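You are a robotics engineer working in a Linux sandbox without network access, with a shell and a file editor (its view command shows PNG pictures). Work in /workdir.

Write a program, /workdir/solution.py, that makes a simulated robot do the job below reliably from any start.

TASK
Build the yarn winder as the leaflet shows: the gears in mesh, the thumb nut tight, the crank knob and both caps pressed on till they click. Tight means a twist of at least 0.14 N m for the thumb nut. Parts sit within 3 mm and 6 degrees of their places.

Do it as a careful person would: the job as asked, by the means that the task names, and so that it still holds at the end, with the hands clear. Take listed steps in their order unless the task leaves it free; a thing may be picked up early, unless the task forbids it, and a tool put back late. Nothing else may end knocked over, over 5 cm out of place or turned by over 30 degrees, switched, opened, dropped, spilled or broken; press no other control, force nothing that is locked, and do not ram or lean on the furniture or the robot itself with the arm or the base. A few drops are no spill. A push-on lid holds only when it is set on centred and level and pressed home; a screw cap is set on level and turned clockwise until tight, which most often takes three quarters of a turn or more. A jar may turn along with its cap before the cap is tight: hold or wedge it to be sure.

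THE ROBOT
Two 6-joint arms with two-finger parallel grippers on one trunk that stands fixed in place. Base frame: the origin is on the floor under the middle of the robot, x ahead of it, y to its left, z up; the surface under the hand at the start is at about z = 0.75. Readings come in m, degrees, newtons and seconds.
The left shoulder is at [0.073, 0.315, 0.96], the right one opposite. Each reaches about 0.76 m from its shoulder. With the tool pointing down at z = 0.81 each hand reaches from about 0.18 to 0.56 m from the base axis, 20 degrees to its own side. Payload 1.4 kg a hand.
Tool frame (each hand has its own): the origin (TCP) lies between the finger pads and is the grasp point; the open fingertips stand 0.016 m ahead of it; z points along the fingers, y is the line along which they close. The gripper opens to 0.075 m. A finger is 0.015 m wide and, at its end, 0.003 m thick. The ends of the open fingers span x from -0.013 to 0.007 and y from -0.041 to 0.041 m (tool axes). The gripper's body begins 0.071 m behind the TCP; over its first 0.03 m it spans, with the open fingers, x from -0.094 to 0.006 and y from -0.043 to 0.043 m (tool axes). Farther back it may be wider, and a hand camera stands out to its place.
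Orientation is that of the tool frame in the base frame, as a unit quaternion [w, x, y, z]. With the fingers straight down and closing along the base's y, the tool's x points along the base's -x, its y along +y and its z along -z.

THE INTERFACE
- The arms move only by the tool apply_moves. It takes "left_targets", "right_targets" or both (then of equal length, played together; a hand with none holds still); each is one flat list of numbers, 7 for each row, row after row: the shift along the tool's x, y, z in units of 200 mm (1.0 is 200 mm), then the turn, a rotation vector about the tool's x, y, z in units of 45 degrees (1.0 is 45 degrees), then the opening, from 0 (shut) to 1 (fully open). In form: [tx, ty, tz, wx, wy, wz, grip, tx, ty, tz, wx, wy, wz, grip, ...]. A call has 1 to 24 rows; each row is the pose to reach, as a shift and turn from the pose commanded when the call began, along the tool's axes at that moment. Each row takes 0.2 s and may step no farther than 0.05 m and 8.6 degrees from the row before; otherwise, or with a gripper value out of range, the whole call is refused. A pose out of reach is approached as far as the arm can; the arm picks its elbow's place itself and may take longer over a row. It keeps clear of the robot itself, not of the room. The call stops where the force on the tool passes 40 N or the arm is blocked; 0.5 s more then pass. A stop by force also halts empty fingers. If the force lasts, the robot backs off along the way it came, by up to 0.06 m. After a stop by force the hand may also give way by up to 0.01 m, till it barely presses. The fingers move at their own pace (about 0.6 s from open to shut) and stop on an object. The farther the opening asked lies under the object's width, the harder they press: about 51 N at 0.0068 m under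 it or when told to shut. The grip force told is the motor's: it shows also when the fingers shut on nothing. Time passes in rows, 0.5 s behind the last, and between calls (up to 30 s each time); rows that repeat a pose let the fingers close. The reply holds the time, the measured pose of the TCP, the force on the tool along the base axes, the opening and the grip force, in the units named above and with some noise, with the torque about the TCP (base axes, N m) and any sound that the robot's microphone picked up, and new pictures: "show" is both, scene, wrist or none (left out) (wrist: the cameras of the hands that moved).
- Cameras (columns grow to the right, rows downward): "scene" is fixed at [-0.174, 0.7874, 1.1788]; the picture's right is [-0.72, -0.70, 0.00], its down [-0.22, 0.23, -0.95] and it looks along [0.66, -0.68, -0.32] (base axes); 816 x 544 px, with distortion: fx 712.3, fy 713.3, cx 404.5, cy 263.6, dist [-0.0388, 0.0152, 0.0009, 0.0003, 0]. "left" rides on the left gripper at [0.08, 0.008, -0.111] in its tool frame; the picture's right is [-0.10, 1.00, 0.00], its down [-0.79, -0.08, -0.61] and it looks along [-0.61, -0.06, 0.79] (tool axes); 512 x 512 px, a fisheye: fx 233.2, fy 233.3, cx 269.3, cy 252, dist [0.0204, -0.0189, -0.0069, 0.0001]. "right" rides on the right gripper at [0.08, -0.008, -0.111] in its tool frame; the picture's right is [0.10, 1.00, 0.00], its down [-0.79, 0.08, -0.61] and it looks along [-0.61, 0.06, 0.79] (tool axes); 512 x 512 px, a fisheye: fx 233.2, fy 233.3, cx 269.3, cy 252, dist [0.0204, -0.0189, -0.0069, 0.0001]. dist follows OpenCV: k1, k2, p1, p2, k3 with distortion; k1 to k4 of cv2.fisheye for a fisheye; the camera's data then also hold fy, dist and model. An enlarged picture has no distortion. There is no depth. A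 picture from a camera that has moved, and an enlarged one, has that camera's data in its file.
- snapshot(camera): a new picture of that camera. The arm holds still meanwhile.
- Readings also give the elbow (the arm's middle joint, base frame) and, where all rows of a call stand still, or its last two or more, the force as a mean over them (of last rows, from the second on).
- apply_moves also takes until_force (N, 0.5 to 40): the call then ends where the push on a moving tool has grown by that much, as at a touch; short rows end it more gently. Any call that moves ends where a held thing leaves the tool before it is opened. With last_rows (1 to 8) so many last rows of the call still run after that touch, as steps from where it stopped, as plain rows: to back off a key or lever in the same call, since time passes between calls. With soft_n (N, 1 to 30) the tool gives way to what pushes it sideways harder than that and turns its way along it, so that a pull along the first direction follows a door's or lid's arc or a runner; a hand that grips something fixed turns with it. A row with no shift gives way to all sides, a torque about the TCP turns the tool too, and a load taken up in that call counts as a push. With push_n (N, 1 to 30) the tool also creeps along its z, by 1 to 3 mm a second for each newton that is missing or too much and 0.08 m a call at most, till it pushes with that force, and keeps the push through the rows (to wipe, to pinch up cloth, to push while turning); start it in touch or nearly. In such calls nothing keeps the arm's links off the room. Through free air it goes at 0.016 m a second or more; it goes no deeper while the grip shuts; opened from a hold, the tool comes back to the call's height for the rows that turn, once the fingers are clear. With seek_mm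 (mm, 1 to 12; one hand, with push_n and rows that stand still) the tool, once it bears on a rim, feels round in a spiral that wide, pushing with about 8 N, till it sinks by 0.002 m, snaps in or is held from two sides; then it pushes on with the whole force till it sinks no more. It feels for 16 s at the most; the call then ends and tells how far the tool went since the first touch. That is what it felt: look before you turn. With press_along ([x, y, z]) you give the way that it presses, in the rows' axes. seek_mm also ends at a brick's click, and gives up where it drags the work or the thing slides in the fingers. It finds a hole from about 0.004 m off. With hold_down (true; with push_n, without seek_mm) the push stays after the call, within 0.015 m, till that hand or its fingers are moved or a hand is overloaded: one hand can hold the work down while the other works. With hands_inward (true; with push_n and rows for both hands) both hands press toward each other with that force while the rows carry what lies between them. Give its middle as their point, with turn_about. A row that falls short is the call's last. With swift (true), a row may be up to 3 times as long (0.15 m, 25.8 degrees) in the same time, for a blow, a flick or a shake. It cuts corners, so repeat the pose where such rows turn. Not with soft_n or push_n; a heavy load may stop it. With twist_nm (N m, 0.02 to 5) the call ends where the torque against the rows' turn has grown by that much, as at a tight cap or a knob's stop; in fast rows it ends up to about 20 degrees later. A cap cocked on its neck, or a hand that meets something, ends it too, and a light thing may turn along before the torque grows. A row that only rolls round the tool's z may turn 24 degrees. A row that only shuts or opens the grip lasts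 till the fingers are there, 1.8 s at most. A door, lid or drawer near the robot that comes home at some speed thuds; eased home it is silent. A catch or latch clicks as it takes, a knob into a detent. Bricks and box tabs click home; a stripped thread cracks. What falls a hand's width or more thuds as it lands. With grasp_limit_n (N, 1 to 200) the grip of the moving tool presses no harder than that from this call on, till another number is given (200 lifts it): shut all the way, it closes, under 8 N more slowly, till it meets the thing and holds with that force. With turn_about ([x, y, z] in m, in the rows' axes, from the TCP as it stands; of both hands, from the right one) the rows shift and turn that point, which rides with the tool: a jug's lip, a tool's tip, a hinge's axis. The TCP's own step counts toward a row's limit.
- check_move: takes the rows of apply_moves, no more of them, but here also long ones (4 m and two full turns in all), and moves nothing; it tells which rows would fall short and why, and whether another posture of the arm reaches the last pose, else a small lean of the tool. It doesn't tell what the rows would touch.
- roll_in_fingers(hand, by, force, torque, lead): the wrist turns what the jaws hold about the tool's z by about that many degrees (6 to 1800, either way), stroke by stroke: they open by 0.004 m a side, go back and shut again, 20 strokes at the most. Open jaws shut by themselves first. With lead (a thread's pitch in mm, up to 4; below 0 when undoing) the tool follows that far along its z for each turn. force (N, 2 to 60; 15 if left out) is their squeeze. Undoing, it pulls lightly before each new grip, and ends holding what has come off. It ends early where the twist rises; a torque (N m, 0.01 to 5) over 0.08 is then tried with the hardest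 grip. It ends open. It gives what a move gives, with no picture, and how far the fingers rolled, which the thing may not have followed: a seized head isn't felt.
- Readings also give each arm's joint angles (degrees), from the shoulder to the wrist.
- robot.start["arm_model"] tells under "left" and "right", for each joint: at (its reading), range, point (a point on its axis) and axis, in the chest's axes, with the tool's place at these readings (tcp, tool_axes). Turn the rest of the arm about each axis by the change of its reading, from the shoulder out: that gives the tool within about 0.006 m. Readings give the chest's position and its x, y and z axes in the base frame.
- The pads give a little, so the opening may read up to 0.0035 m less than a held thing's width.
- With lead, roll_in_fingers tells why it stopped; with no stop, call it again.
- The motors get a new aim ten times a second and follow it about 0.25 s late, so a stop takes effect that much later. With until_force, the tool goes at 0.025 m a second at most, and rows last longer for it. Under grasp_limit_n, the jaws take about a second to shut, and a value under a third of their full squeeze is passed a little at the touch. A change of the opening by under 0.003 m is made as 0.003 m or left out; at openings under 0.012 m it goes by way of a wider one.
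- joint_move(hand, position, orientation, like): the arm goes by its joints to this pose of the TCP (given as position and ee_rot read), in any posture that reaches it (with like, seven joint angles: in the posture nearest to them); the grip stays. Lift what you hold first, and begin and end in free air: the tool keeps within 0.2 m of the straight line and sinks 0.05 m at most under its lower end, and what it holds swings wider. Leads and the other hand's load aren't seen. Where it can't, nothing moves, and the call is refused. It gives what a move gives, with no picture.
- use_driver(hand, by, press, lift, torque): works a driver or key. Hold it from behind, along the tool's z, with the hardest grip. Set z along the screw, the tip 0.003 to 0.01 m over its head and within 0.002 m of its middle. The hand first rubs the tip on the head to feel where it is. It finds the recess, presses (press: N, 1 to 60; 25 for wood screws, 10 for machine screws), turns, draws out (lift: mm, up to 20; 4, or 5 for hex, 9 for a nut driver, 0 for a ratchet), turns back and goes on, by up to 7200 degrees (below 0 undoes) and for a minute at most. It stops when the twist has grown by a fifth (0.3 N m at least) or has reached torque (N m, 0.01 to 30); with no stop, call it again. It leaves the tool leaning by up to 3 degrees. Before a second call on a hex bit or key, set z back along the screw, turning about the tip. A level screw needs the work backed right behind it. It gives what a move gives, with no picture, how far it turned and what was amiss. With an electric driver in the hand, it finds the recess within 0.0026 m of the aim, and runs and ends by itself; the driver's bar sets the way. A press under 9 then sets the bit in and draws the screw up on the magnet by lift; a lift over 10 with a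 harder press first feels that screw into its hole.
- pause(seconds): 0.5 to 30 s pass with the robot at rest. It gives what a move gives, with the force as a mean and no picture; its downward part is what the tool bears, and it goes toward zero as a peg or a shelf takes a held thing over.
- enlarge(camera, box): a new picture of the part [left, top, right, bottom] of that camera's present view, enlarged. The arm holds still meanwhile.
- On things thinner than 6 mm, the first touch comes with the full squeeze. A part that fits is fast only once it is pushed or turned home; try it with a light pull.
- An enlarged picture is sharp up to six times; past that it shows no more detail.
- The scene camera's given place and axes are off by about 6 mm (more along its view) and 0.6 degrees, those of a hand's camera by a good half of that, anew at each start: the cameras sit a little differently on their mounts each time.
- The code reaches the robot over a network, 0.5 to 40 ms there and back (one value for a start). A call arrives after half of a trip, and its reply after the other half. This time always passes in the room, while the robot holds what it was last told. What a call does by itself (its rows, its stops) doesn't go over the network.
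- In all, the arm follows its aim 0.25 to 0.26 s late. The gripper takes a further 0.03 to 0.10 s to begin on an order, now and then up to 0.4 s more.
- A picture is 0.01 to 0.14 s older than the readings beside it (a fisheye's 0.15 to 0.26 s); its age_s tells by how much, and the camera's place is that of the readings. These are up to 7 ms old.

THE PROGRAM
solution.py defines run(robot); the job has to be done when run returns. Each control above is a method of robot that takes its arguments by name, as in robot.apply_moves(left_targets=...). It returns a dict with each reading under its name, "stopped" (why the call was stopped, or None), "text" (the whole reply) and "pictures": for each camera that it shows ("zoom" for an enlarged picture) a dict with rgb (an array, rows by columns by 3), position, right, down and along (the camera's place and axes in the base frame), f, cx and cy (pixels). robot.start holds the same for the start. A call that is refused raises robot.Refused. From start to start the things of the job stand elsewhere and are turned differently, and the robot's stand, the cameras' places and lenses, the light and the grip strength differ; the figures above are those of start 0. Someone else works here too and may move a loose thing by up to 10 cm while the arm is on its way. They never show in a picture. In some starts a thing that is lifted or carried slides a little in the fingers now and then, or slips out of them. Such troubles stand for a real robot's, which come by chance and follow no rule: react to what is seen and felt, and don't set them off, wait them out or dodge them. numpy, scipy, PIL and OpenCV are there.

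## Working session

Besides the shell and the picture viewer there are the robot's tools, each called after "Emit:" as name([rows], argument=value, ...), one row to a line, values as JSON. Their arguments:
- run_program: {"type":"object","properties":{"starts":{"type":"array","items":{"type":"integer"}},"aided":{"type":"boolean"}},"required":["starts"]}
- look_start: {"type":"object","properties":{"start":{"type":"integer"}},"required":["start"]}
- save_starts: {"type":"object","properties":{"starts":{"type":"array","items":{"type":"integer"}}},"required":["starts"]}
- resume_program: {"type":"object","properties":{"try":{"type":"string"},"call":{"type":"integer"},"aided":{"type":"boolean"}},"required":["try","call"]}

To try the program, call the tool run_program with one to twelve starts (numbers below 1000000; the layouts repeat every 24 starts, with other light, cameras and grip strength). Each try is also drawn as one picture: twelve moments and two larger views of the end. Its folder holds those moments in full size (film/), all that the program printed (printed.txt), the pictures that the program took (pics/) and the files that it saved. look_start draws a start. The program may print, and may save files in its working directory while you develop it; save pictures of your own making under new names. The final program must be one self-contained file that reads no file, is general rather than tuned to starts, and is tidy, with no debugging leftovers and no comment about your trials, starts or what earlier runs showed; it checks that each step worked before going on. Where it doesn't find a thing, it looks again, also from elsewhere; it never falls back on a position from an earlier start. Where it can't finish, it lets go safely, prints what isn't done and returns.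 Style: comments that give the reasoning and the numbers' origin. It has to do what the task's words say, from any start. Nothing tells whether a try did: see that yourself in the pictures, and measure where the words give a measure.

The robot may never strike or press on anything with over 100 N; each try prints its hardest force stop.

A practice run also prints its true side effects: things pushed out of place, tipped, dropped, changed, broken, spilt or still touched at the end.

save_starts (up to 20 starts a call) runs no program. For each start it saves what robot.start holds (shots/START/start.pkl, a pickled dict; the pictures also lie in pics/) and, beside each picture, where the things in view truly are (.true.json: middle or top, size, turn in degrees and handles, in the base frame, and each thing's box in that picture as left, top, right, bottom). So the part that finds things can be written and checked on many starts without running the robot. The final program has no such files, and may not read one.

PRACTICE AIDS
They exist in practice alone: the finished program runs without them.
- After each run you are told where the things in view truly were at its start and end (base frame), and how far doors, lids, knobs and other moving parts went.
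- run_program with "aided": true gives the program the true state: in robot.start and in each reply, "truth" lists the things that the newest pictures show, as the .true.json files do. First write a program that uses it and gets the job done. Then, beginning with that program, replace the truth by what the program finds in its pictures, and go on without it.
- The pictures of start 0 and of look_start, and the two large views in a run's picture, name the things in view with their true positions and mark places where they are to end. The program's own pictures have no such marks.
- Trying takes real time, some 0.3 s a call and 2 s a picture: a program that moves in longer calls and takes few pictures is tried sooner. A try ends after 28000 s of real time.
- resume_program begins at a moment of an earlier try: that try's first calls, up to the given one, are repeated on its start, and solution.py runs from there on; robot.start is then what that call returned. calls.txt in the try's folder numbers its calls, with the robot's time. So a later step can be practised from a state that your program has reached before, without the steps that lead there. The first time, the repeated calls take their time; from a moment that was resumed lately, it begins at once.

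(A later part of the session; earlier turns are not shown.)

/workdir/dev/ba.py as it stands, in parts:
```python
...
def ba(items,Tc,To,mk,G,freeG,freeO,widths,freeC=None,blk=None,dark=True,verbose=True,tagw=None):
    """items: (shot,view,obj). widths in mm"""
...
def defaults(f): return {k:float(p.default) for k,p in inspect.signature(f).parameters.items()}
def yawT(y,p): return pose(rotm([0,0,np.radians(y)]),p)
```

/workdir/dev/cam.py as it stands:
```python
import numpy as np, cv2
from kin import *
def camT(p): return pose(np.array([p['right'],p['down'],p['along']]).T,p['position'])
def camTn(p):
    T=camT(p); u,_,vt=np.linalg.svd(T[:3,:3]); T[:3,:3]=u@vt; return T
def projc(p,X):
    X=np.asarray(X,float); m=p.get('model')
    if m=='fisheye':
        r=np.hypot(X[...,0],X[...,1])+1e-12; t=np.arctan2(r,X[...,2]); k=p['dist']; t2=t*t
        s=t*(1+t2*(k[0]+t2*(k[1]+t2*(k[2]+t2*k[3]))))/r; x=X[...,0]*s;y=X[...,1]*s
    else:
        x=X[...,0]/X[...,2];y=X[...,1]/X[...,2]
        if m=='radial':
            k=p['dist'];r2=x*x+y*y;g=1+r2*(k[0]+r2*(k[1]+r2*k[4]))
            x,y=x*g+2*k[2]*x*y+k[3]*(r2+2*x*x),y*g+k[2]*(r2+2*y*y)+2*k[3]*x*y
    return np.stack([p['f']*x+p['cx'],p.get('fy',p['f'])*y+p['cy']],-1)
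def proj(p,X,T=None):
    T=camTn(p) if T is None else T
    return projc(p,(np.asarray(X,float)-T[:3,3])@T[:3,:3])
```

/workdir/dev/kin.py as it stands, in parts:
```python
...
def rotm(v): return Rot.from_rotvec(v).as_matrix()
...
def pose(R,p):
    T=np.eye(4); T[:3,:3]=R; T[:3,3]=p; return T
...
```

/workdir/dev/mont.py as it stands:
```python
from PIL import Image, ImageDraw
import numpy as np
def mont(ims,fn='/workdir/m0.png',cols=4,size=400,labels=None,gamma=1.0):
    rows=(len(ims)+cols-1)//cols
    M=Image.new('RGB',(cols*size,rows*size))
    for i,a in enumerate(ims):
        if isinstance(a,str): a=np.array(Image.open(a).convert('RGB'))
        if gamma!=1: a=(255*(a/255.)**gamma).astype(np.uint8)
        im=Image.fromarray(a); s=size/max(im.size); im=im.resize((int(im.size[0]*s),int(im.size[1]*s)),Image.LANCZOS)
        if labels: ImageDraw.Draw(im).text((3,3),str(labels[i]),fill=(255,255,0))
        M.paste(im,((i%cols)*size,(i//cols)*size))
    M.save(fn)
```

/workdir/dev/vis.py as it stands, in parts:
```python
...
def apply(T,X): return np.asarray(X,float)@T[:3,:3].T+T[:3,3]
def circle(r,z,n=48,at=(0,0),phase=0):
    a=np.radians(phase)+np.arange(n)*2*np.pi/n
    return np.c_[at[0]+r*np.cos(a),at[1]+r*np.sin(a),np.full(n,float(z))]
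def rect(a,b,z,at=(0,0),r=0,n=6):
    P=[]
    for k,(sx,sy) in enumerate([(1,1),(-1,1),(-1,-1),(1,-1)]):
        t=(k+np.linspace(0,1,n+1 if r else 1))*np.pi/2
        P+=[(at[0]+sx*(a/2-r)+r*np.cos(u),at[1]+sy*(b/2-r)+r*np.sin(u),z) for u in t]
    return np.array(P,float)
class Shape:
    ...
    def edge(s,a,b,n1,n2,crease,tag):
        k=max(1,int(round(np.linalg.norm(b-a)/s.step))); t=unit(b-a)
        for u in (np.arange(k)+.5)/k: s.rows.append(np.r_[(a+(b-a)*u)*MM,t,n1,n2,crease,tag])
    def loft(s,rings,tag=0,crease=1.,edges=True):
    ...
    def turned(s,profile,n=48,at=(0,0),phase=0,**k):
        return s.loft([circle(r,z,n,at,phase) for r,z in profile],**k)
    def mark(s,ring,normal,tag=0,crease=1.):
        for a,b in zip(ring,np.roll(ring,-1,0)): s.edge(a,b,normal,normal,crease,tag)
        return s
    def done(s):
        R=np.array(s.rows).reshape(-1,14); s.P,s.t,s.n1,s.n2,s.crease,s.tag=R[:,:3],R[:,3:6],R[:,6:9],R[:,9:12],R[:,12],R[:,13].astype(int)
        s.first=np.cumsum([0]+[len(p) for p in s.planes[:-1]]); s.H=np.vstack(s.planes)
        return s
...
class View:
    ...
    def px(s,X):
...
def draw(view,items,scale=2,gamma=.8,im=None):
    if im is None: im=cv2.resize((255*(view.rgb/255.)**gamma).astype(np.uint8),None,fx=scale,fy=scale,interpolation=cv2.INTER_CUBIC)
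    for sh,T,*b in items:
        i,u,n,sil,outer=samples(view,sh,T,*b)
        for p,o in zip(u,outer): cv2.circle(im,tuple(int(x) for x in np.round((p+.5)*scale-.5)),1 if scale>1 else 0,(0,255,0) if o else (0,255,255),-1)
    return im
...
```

```bash
cd /workdir
python3 - <<'E'
import sys; sys.path.insert(0,'dev')
from mont import *
import pickle
s,log=pickle.load(open('runs/005_start3/log.pkl','rb'))
c=lambda i,n,a,b,w:log[i]['zooms'][n]['rgb'][::-1,::-1][b:b+w,a:a+w]
mont([c(9,'medium gear',120,100,320),c(11,'medium gear',110,100,320),c(9,'small gear',140,100,260),c(11,'small gear',90,50,300),c(5,'large gear',90,130,340),c(31,'short yarn guide',100,80,280)],size=533,cols=3,gamma=.7)
E
```

```text
(no output)
```

View /workdir/m0.png

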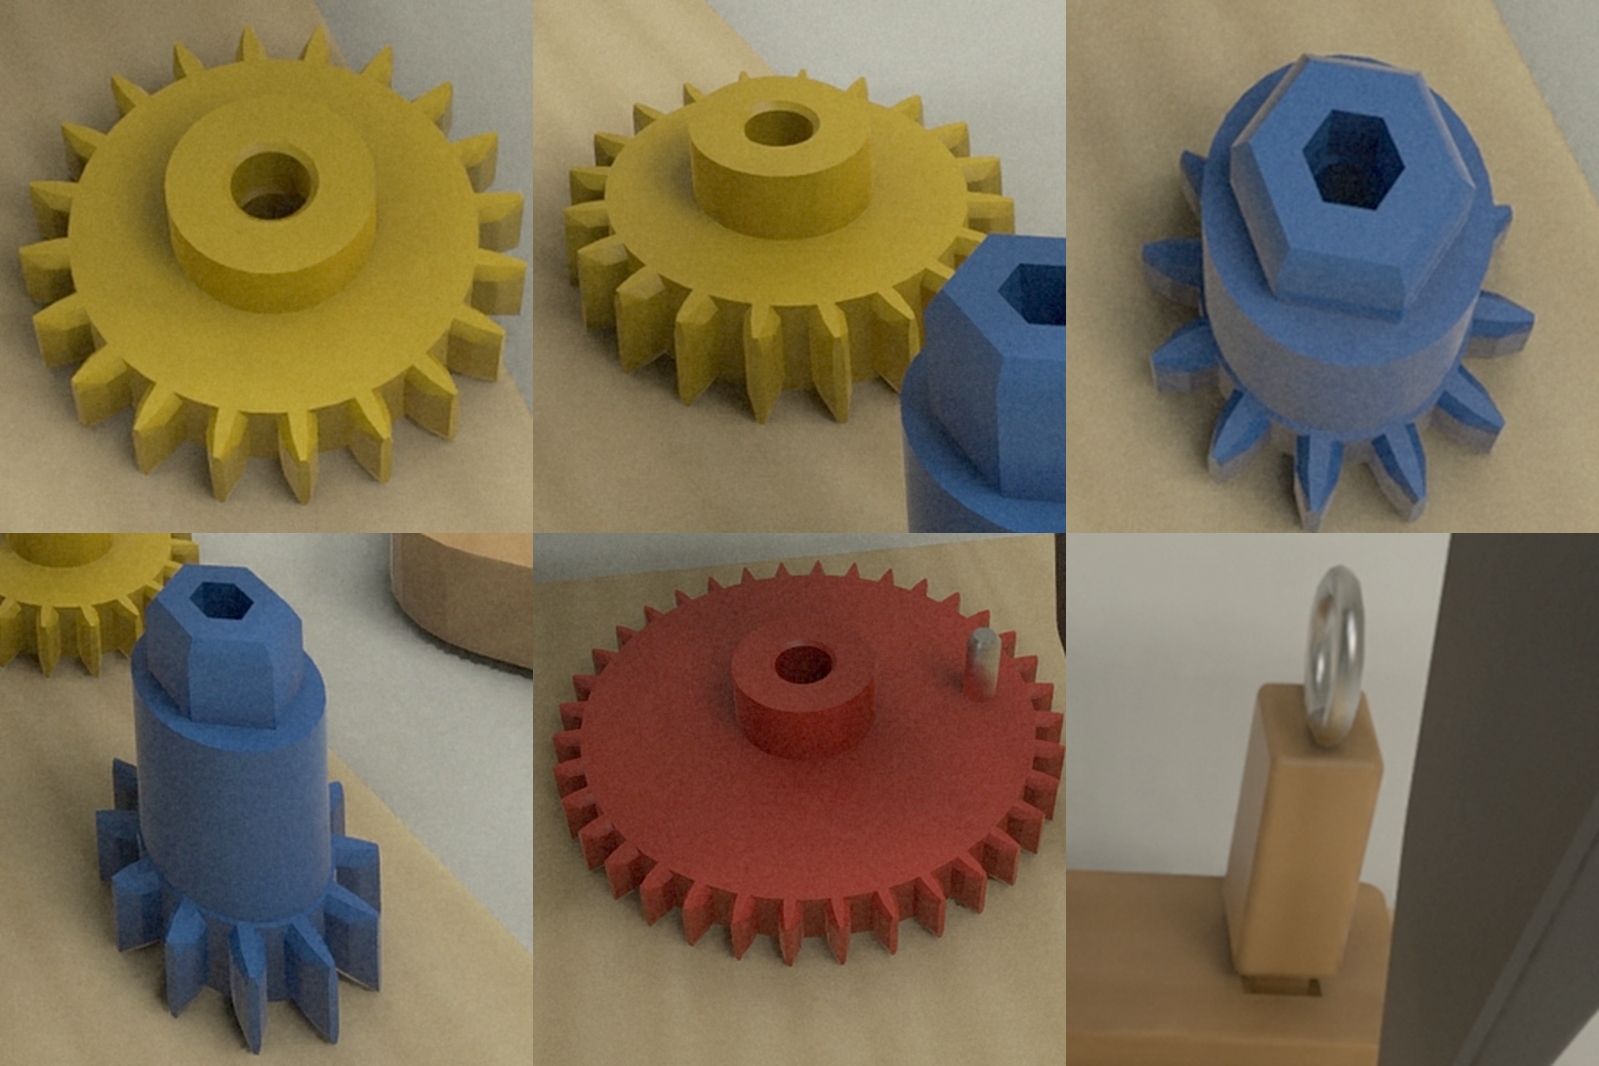

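```bash
cd /workdir; cat > dev/parts0.py <<'E'
from ba import *
def teeth(s,n,root,tip,h,w=2.8,wt=.8,roof=1.3):
    for k in range(n):
        R=rotm([0,0,2*np.pi*k/n])
        def ring(z,f,t): return np.array([(root-.3,-w/2*f,z),(root+2.5,-w/2*f,z),(t,-wt/2*f,z),(t,wt/2*f,z),(root+2.5,w/2*f,z),(root-.3,w/2*f,z)])@R.T
        s.loft([ring(0,.4,tip-.3),ring(roof,1,tip),ring(h-roof,1,tip),ring(h,.4,tip-.3)],tag=1,crease=0)
def large(root=42,tip=47,h=12,hr=12,hh=24,br=5.3,px=33,pr=3,ph=24,w=2.8):
    s=Shape(2.51); s.turned([(root,0),(root,h)],72); s.turned([(hr,h),(hr,hh)],32); s.mark(circle(br,hh,24),Z)
    s.turned([(pr,h),(pr,ph-.8),(pr-.8,ph)],16,(px,0),tag=2); teeth(s,36,root,tip,h,w); return s.done()
def medium(root=22,tip=27,h=11,hr=11,hh=18,br=4.3,w=2.8):
    s=Shape(2.51); s.turned([(root,0),(root,h)],48); s.turned([(hr,h),(hr,hh)],32); s.mark(circle(br,hh,24),Z); teeth(s,20,root,tip,h,w); return s.done()
def small(root=11.5,tip=17,h=11,r=11,hh=31,xr=9.2,xc=39,xt=7.8,top=42,br=4,w=2.8,ph=0):
    s=Shape(1.51); s.turned([(root,0),(root,h)],32,crease=0); s.turned([(r,h),(r,hh)],32); s.turned([(xr,hh),(xr,xc),(xt,top)],6,phase=ph); s.mark(circle(br,top,6,phase=ph),Z); teeth(s,12,root,tip,h,w); return s.done()
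def plate(r=45,h=4,xr=13.8,top=16,br=9.8):
    s=Shape(2.01); s.turned([(r,0),(r,h)],96); s.turned([(xr,h),(xr,top)],6,tag=1); s.mark(circle(br,top,6),Z,tag=1); return s.done()
def cone(r0=21,r1=14,h=85,br=3.5):
    s=Shape(2.01); s.turned([(r0,0),(r1,h)],64); s.mark(circle(br,h,16),Z); return s.done()
def nut(r=14,h=14,br=4.2):
    s=Shape(1.51); s.turned([(r,0),(r,h)],12); s.mark(circle(br,h,16),Z); return s.done()
def cap(r=9,h=12.5): return Shape(1.01).turned([(r,0),(r,h)],48).done()
def knob(r0=7.5,z1=12,r2=10,z2=28,r3=10,z3=37,r4=6,h=43): return Shape(1.01).turned([(r0,0),(r0,z1),(r2,z2),(r3,z3),(r4,h)],48).done()
def guide(a=12,b=19,z0=13,z1=89,ta=6,tb=11): return Shape(1.51).loft([rect(a,b,z) for z in (z0,z1)]).done()
E
cat > dev/t6.py <<'E'
from parts0 import *
import json
s,log=pickle.load(open('runs/005_start3/log.pkl','rb'))
Tc,To,G=pickle.load(open('dev/ba2.pkl','rb'))
for i in Tc: Tc[i][2,3]+=.0018
tr={t['name']:t for c in ['scene','left','right'] for t in json.load(open(f'/workdir/shots/3/pics/000_{c}.true.json'))['things']}
mk={'large gear':large,'medium gear':medium,'small gear':small,'yarn plate':plate,'winding cone':cone,'thumb nut':nut,'axle cap':cap,'cone cap':cap,'crank knob':knob,'tall yarn guide':guide,'short yarn guide':guide}
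G={o:defaults(f) for o,f in mk.items()}; G['cone cap']['r']=14; G['short yarn guide']['z1']=49
To={o:yawT(tr[o]['yaw'],tr[o]['centre'][:2]+[tr[o]['foot_top_z'][0]]) for o in mk}
K=pose(rotm([0,0,np.radians(40+180)])@rotm([0,np.radians(86),0]),tr['crank knob']['centre']); To['crank knob']=K@pose(np.eye(3),[0,0,-.0215])
ims=[]
for o in mk:
    items=[(i,View(z),o) for i,l in enumerate(log) for n,z in l['zooms'].items() if (n==o and (o!='winding cone' or i==35) and not (o=='short yarn guide' and i==33)) or (o=='short yarn guide' and n=='tall yarn guide' and i==35)]
    if o in('yarn plate',): items+=[(i,View(log[i]['pic']),o) for i in (26,28,29,31)]
    fo={o:np.array([1,1,1,1,1,1]) if o=='crank knob' else np.array([1,1,0,0,0,1])}
    best=None
    for ph in {'large gear':[0,5],'medium gear':[0,6,12],'small gear':[0,15,30,45],'yarn plate':[0,30],'thumb nut':[0,15]}.get(o,[0]):
        T={o:To[o]@yawT(ph,[0,0,0])}; C={i:Tc[i].copy() for i,_,_ in items}
        st,_,_=ba(items,C,T,mk,G,[],fo,[2.4,2.4,2,2,1.5,1.5],dark=False,verbose=False,freeC=[])
        m=np.mean(list(st.values()))
        if best is None or m<best[0]: best=(m,T,C,ph)
    m,T,C,ph=best
    fg=[(o,k) for k in G[o] if k not in('ta','tb','z1' if o=='crank knob' else '','z2','z3','h' if o=='crank knob' else '','z0')]
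    st,_,_=ba(items,C,T,mk,G,fg,fo,[2.4,2,2,1.5,1.5,1,1,.7],dark=False,verbose=False,freeC=[])
    st,_,_=ba(items,C,T,mk,G,fg,fo,[1,.7,.7,.5,.5,.4],dark=False,verbose=False,freeC=[i for i,_,_ in items[1:]])
    print(o,ph,{k:round(float(v),2) for k,v in G[o].items()},T[o][:3,3].round(4),np.round(list(st.values()),2),flush=True)
    S=mk[o](**G[o])
    for i,v,_ in items[:2]:
        u=v.px(apply(inv(C[i])@T[o],S.P)); c=(u.min(0)+u.max(0)); w=int((u.max(0)-u.min(0)).max()*1.1)+5
        im=np.pad(draw(v,[(S,inv(C[i])@T[o])],2,.7),((600,600),(600,600),(0,0))); x,y=(c+600).astype(int); ims.append(im[y-w:y+w,x-w:x+w][::-1,::-1])
    To[o]=T[o]
pickle.dump((To,G),open('dev/ba3.pkl','wb'))
mont(ims,size=320,cols=5)
E
time python3 dev/t6.py
```

```text
large gear 0 {'root': 41.92, 'tip': 47.24, 'h': 10.24, 'hr': 13.03, 'hh': 22.19, 'br': 4.67, 'px': 32.89, 'pr': 3.05, 'ph': 23.87, 'w': 3.51} [0.5682 0.2856 0.758 ] [0.25 0.3 ]
medium gear 0 {'root': 21.98, 'tip': 27.3, 'h': 10.09, 'hr': 11.01, 'hh': 18.04, 'br': 4.12, 'w': 3.49} [0.4939 0.165  0.758 ] [0.33 0.28]
small gear 0 {'root': 12.01, 'tip': 17.32, 'h': 9.94, 'r': 11.5, 'hh': 32.03, 'xr': 9.08, 'xc': 40.99, 'xt': 7.95, 'top': 42.23, 'br': 3.74, 'w': 3.58, 'ph': 7.61} [0.4281 0.1744 0.758 ] [0.49 0.39]
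yarn plate 30 {'r': 45.68, 'h': 0.42, 'xr': 14.07, 'top': 12.74, 'br': 9.67} [ 0.4373 -0.4127  0.758 ] [0.12 0.13 0.06 0.07 0.06]
winding cone 0 {'r0': 20.79, 'r1': 14.94, 'h': 84.7, 'br': 3.32} [ 0.5909 -0.2613  0.758 ] [0.07]
thumb nut 15 {'r': 13.85, 'h': 14.74, 'br': 4.6} [0.4204 0.3371 0.758 ] [1.06 0.44]
axle cap 0 {'r': 8.99, 'h': 11.47} [0.4403 0.2855 0.758 ] [0.08 0.11]
cone cap 0 {'r': 13.95, 'h': 11.43} [ 0.5475 -0.3244  0.758 ] [0.09 0.09]
crank knob 0 {'r0': 7.78, 'z1': 12.0, 'r2': 9.78, 'z2': 28.0, 'r3': 9.69, 'z3': 37.0, 'r4': 4.81, 'h': 43.0} [0.4093 0.3012 0.7704] [0.49 0.32]
tall yarn guide 0 {'a': 11.85, 'b': 21.12, 'z0': 13.0, 'z1': 88.13, 'ta': 6.0, 'tb': 11.0} [ 0.6046 -0.3269  0.762 ] [0.3  0.08 0.34]
short yarn guide 0 {'a': 12.27, 'b': 21.5, 'z0': 13.0, 'z1': 47.55, 'ta': 6.0, 'tb': 11.0} [ 0.6047 -0.3867  0.762 ] [0.24 0.95]
real	0m35.048s
user	0m43.611s
sys	0m0.548s
```

View /workdir/m0.png

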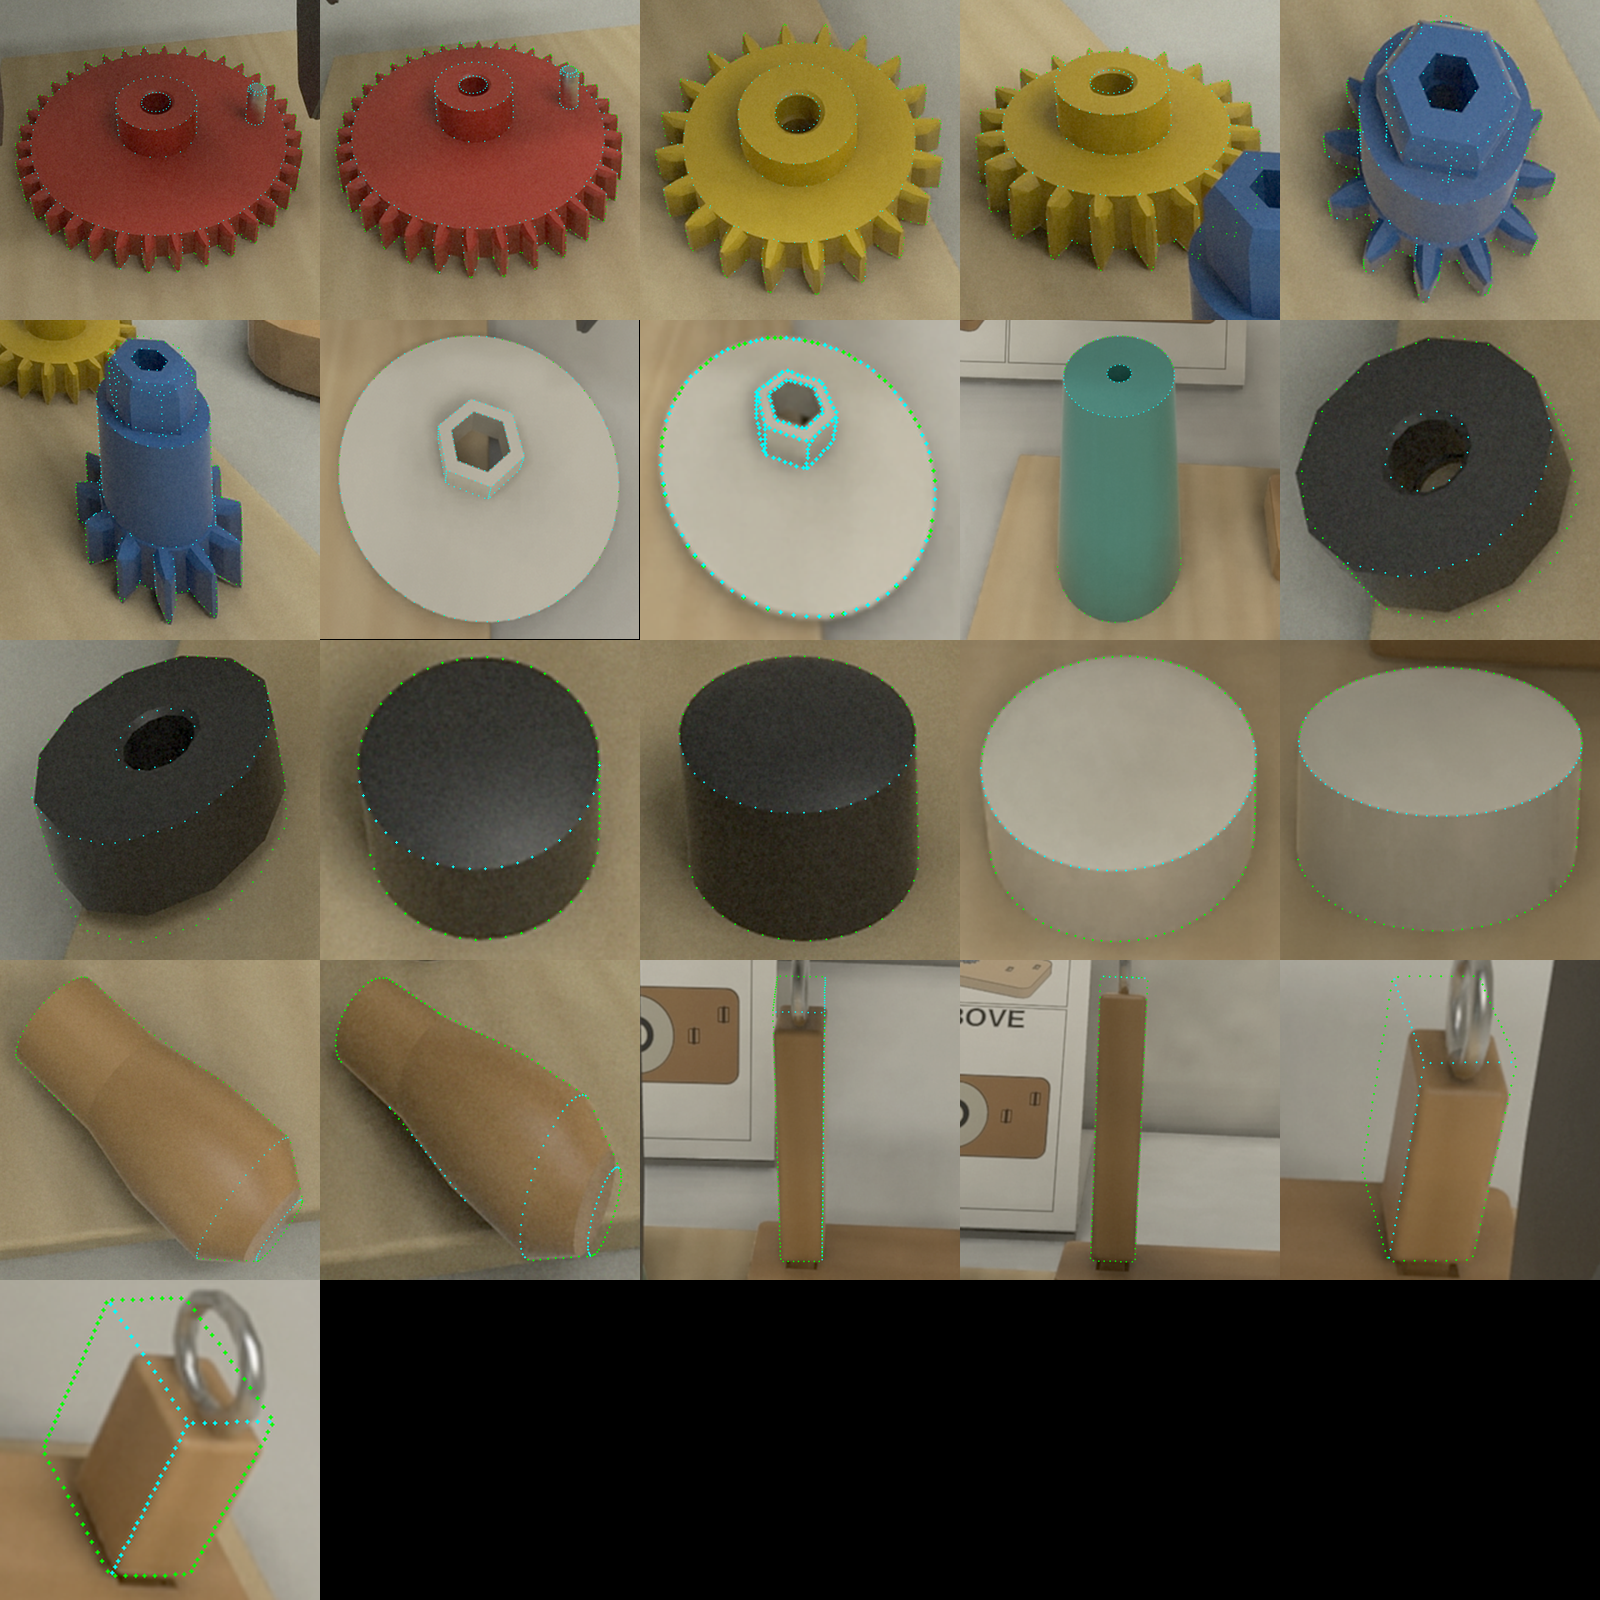

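```bash
cd /workdir
mkdir -p src; cat > src/a_head.py <<'E'
import numpy as np
import cv2
from scipy.spatial.transform import Rotation

MM = 1e-3
DEG = np.pi / 180
EX, EY, EZ = np.eye(3)


class Trouble(Exception):
    """A step did not work out; the caller may try it again."""


# ---------------------------------------------------------------- geometry

def unit(v):
    v = np.asarray(v, float)
    return v / (np.linalg.norm(v, axis=-1, keepdims=True) + 1e-12)


def rot(v):
    return cv2.Rodrigues(np.asarray(v, float))[0]


def rotvec(R):
    return Rotation.from_matrix(R).as_rotvec()


def pose(R=np.eye(3), p=(0, 0, 0)):
    T = np.eye(4)
    T[:3, :3], T[:3, 3] = R, p
    return T


def inv(T):
    return pose(T[:3, :3].T, -T[:3, :3].T @ T[:3, 3])


def apply(T, X):
    return np.asarray(X, float) @ T[:3, :3].T + T[:3, 3]


def twist(d):
    """Pose from a shift (first three numbers) and a rotation vector."""
    return pose(rot(d[3:]), d[:3])


def untwist(T):
    return np.r_[T[:3, 3], rotvec(T[:3, :3])]


def shifted(T, d):
    return pose(T[:3, :3], T[:3, 3] + d)


def spin(angle, p=(0, 0, 0)):
    return pose(rot(EZ * angle), p)


def yaw_of(T):
    return np.arctan2(T[1, 0], T[0, 0])


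def angle_between(a, b):
    return np.arctan2(np.linalg.norm(np.cross(a, b)), np.dot(a, b))


def turn_onto(a, b):
    """The smallest rotation that takes direction a to direction b."""
    axis = np.cross(a, b)
    if np.linalg.norm(axis) < 1e-6:
        axis = np.cross(a, EX if abs(a[0]) < .9 else EY)
    return rot(unit(axis) * angle_between(a, b))


def wrap(a, period=2 * np.pi):
    return (a + period / 2) % period - period / 2


def nearest_rotation(M):
    u, _, vt = np.linalg.svd(M)
    return u @ vt


def tool_axes(heading, lean, side=0.0):
    """Fingers down, then leaning forward by lean; the camera trails behind the heading."""
    return rot(EZ * heading) @ rot(EX * side) @ rot(-EY * lean) @ np.diag([-1., 1, -1])


def blend(A, B, s):
    R = A[:3, :3] @ rot(s * rotvec(A[:3, :3].T @ B[:3, :3]))
    return pose(R, A[:3, 3] + s * (B[:3, 3] - A[:3, 3]))
E
cat > dev/armdev.py <<'E'
exec(open('/workdir/src/a_head.py').read())
JOINTS=[0,1,3,4,5,6]
class Arm:
    def __init__(s,robot,name):
        s.robot,s.name=robot,name; s.side=1 if name=='left' else -1; s.grip=1.; s.note(robot.start); s.cmd=s.read.copy()
    def note(s,r):
        s.r=r; w,x,y,z=r[s.name+'_ee_rot']; s.read=pose(Rotation.from_quat([x,y,z,w]).as_matrix(),r[s.name+'_position'])
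    def go(s,T,grip=None,hold=1,**kw):
        if grip is not None: s.grip=grip
        n=int(max(np.linalg.norm(T[:3,3]-s.cmd[:3,3])/.04,np.linalg.norm(rotvec(s.cmd[:3,:3].T@T[:3,:3]))/(7*DEG)))+1
        P=[blend(s.cmd,T,(i+1)/n) for i in range(n)]+[T]*hold
        while P:
            rows=[]
            for W in P[:24]:
                d=untwist(inv(s.cmd)@W); rows+=list(d[:3]/.2)+list(d[3:]/(45*DEG))+[s.grip]
            r=s.robot.apply_moves(**{s.name+'_targets':[float(x) for x in rows]},**kw); s.note(r); s.cmd=P[:24][-1]; P=P[24:]
        if r['stopped'] or np.linalg.norm(s.read[:3,3]-T[:3,3])>.012: print('!!',s.name,T[:3,3],s.read[:3,3],r['stopped'])
        return r
E
cat > solution.py <<'E'
import sys,pickle
sys.path.insert(0,'/workdir/dev')
from armdev import *
def run(robot):
    A={n:Arm(robot,n) for n in('left','right')}; log=[]; fing=[]
    def P(a,x,y,z,h,l,sd=0): return pose(tool_axes(a.side*h*DEG,l*DEG,a.side*sd*DEG),[x,a.side*y,z])
    for a in A.values(): a.go(P(a,.28,.47,1.0,30,5))
    for n,a in A.items():
        for k,p in enumerate([(.42,.42,.98,15,10),(.48,.30,.97,0,25),(.36,.24,.97,-10,0,20),(.36,.16,.97,-70,10),(.45,.06,.97,-30,15),(.40,.10,.97,20,15),(.44,.16,.96,-20,35,-15),(.33,.10,.97,-35,5)]):
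            a.go(P(a,*p),grip=1. if k==0 else 0.,hold=2); 
            pic=robot.snapshot(camera=n)['pictures'][n]; log.append(dict(hand=n,r=a.r,pic=pic))
        a.go(P(a,.3,.5,.97,35,0))
        for g in (0,.4,1):
            r=a.go(a.cmd,grip=g,hold=4)
            fing.append(dict(hand=n,r=r,pic=robot.enlarge(camera=n,box=[170,170,370,370])['pictures']['zoom']))
    pickle.dump((robot.start,log,fing),open('log.pkl','wb'))
E
```

```text
(no output)
```

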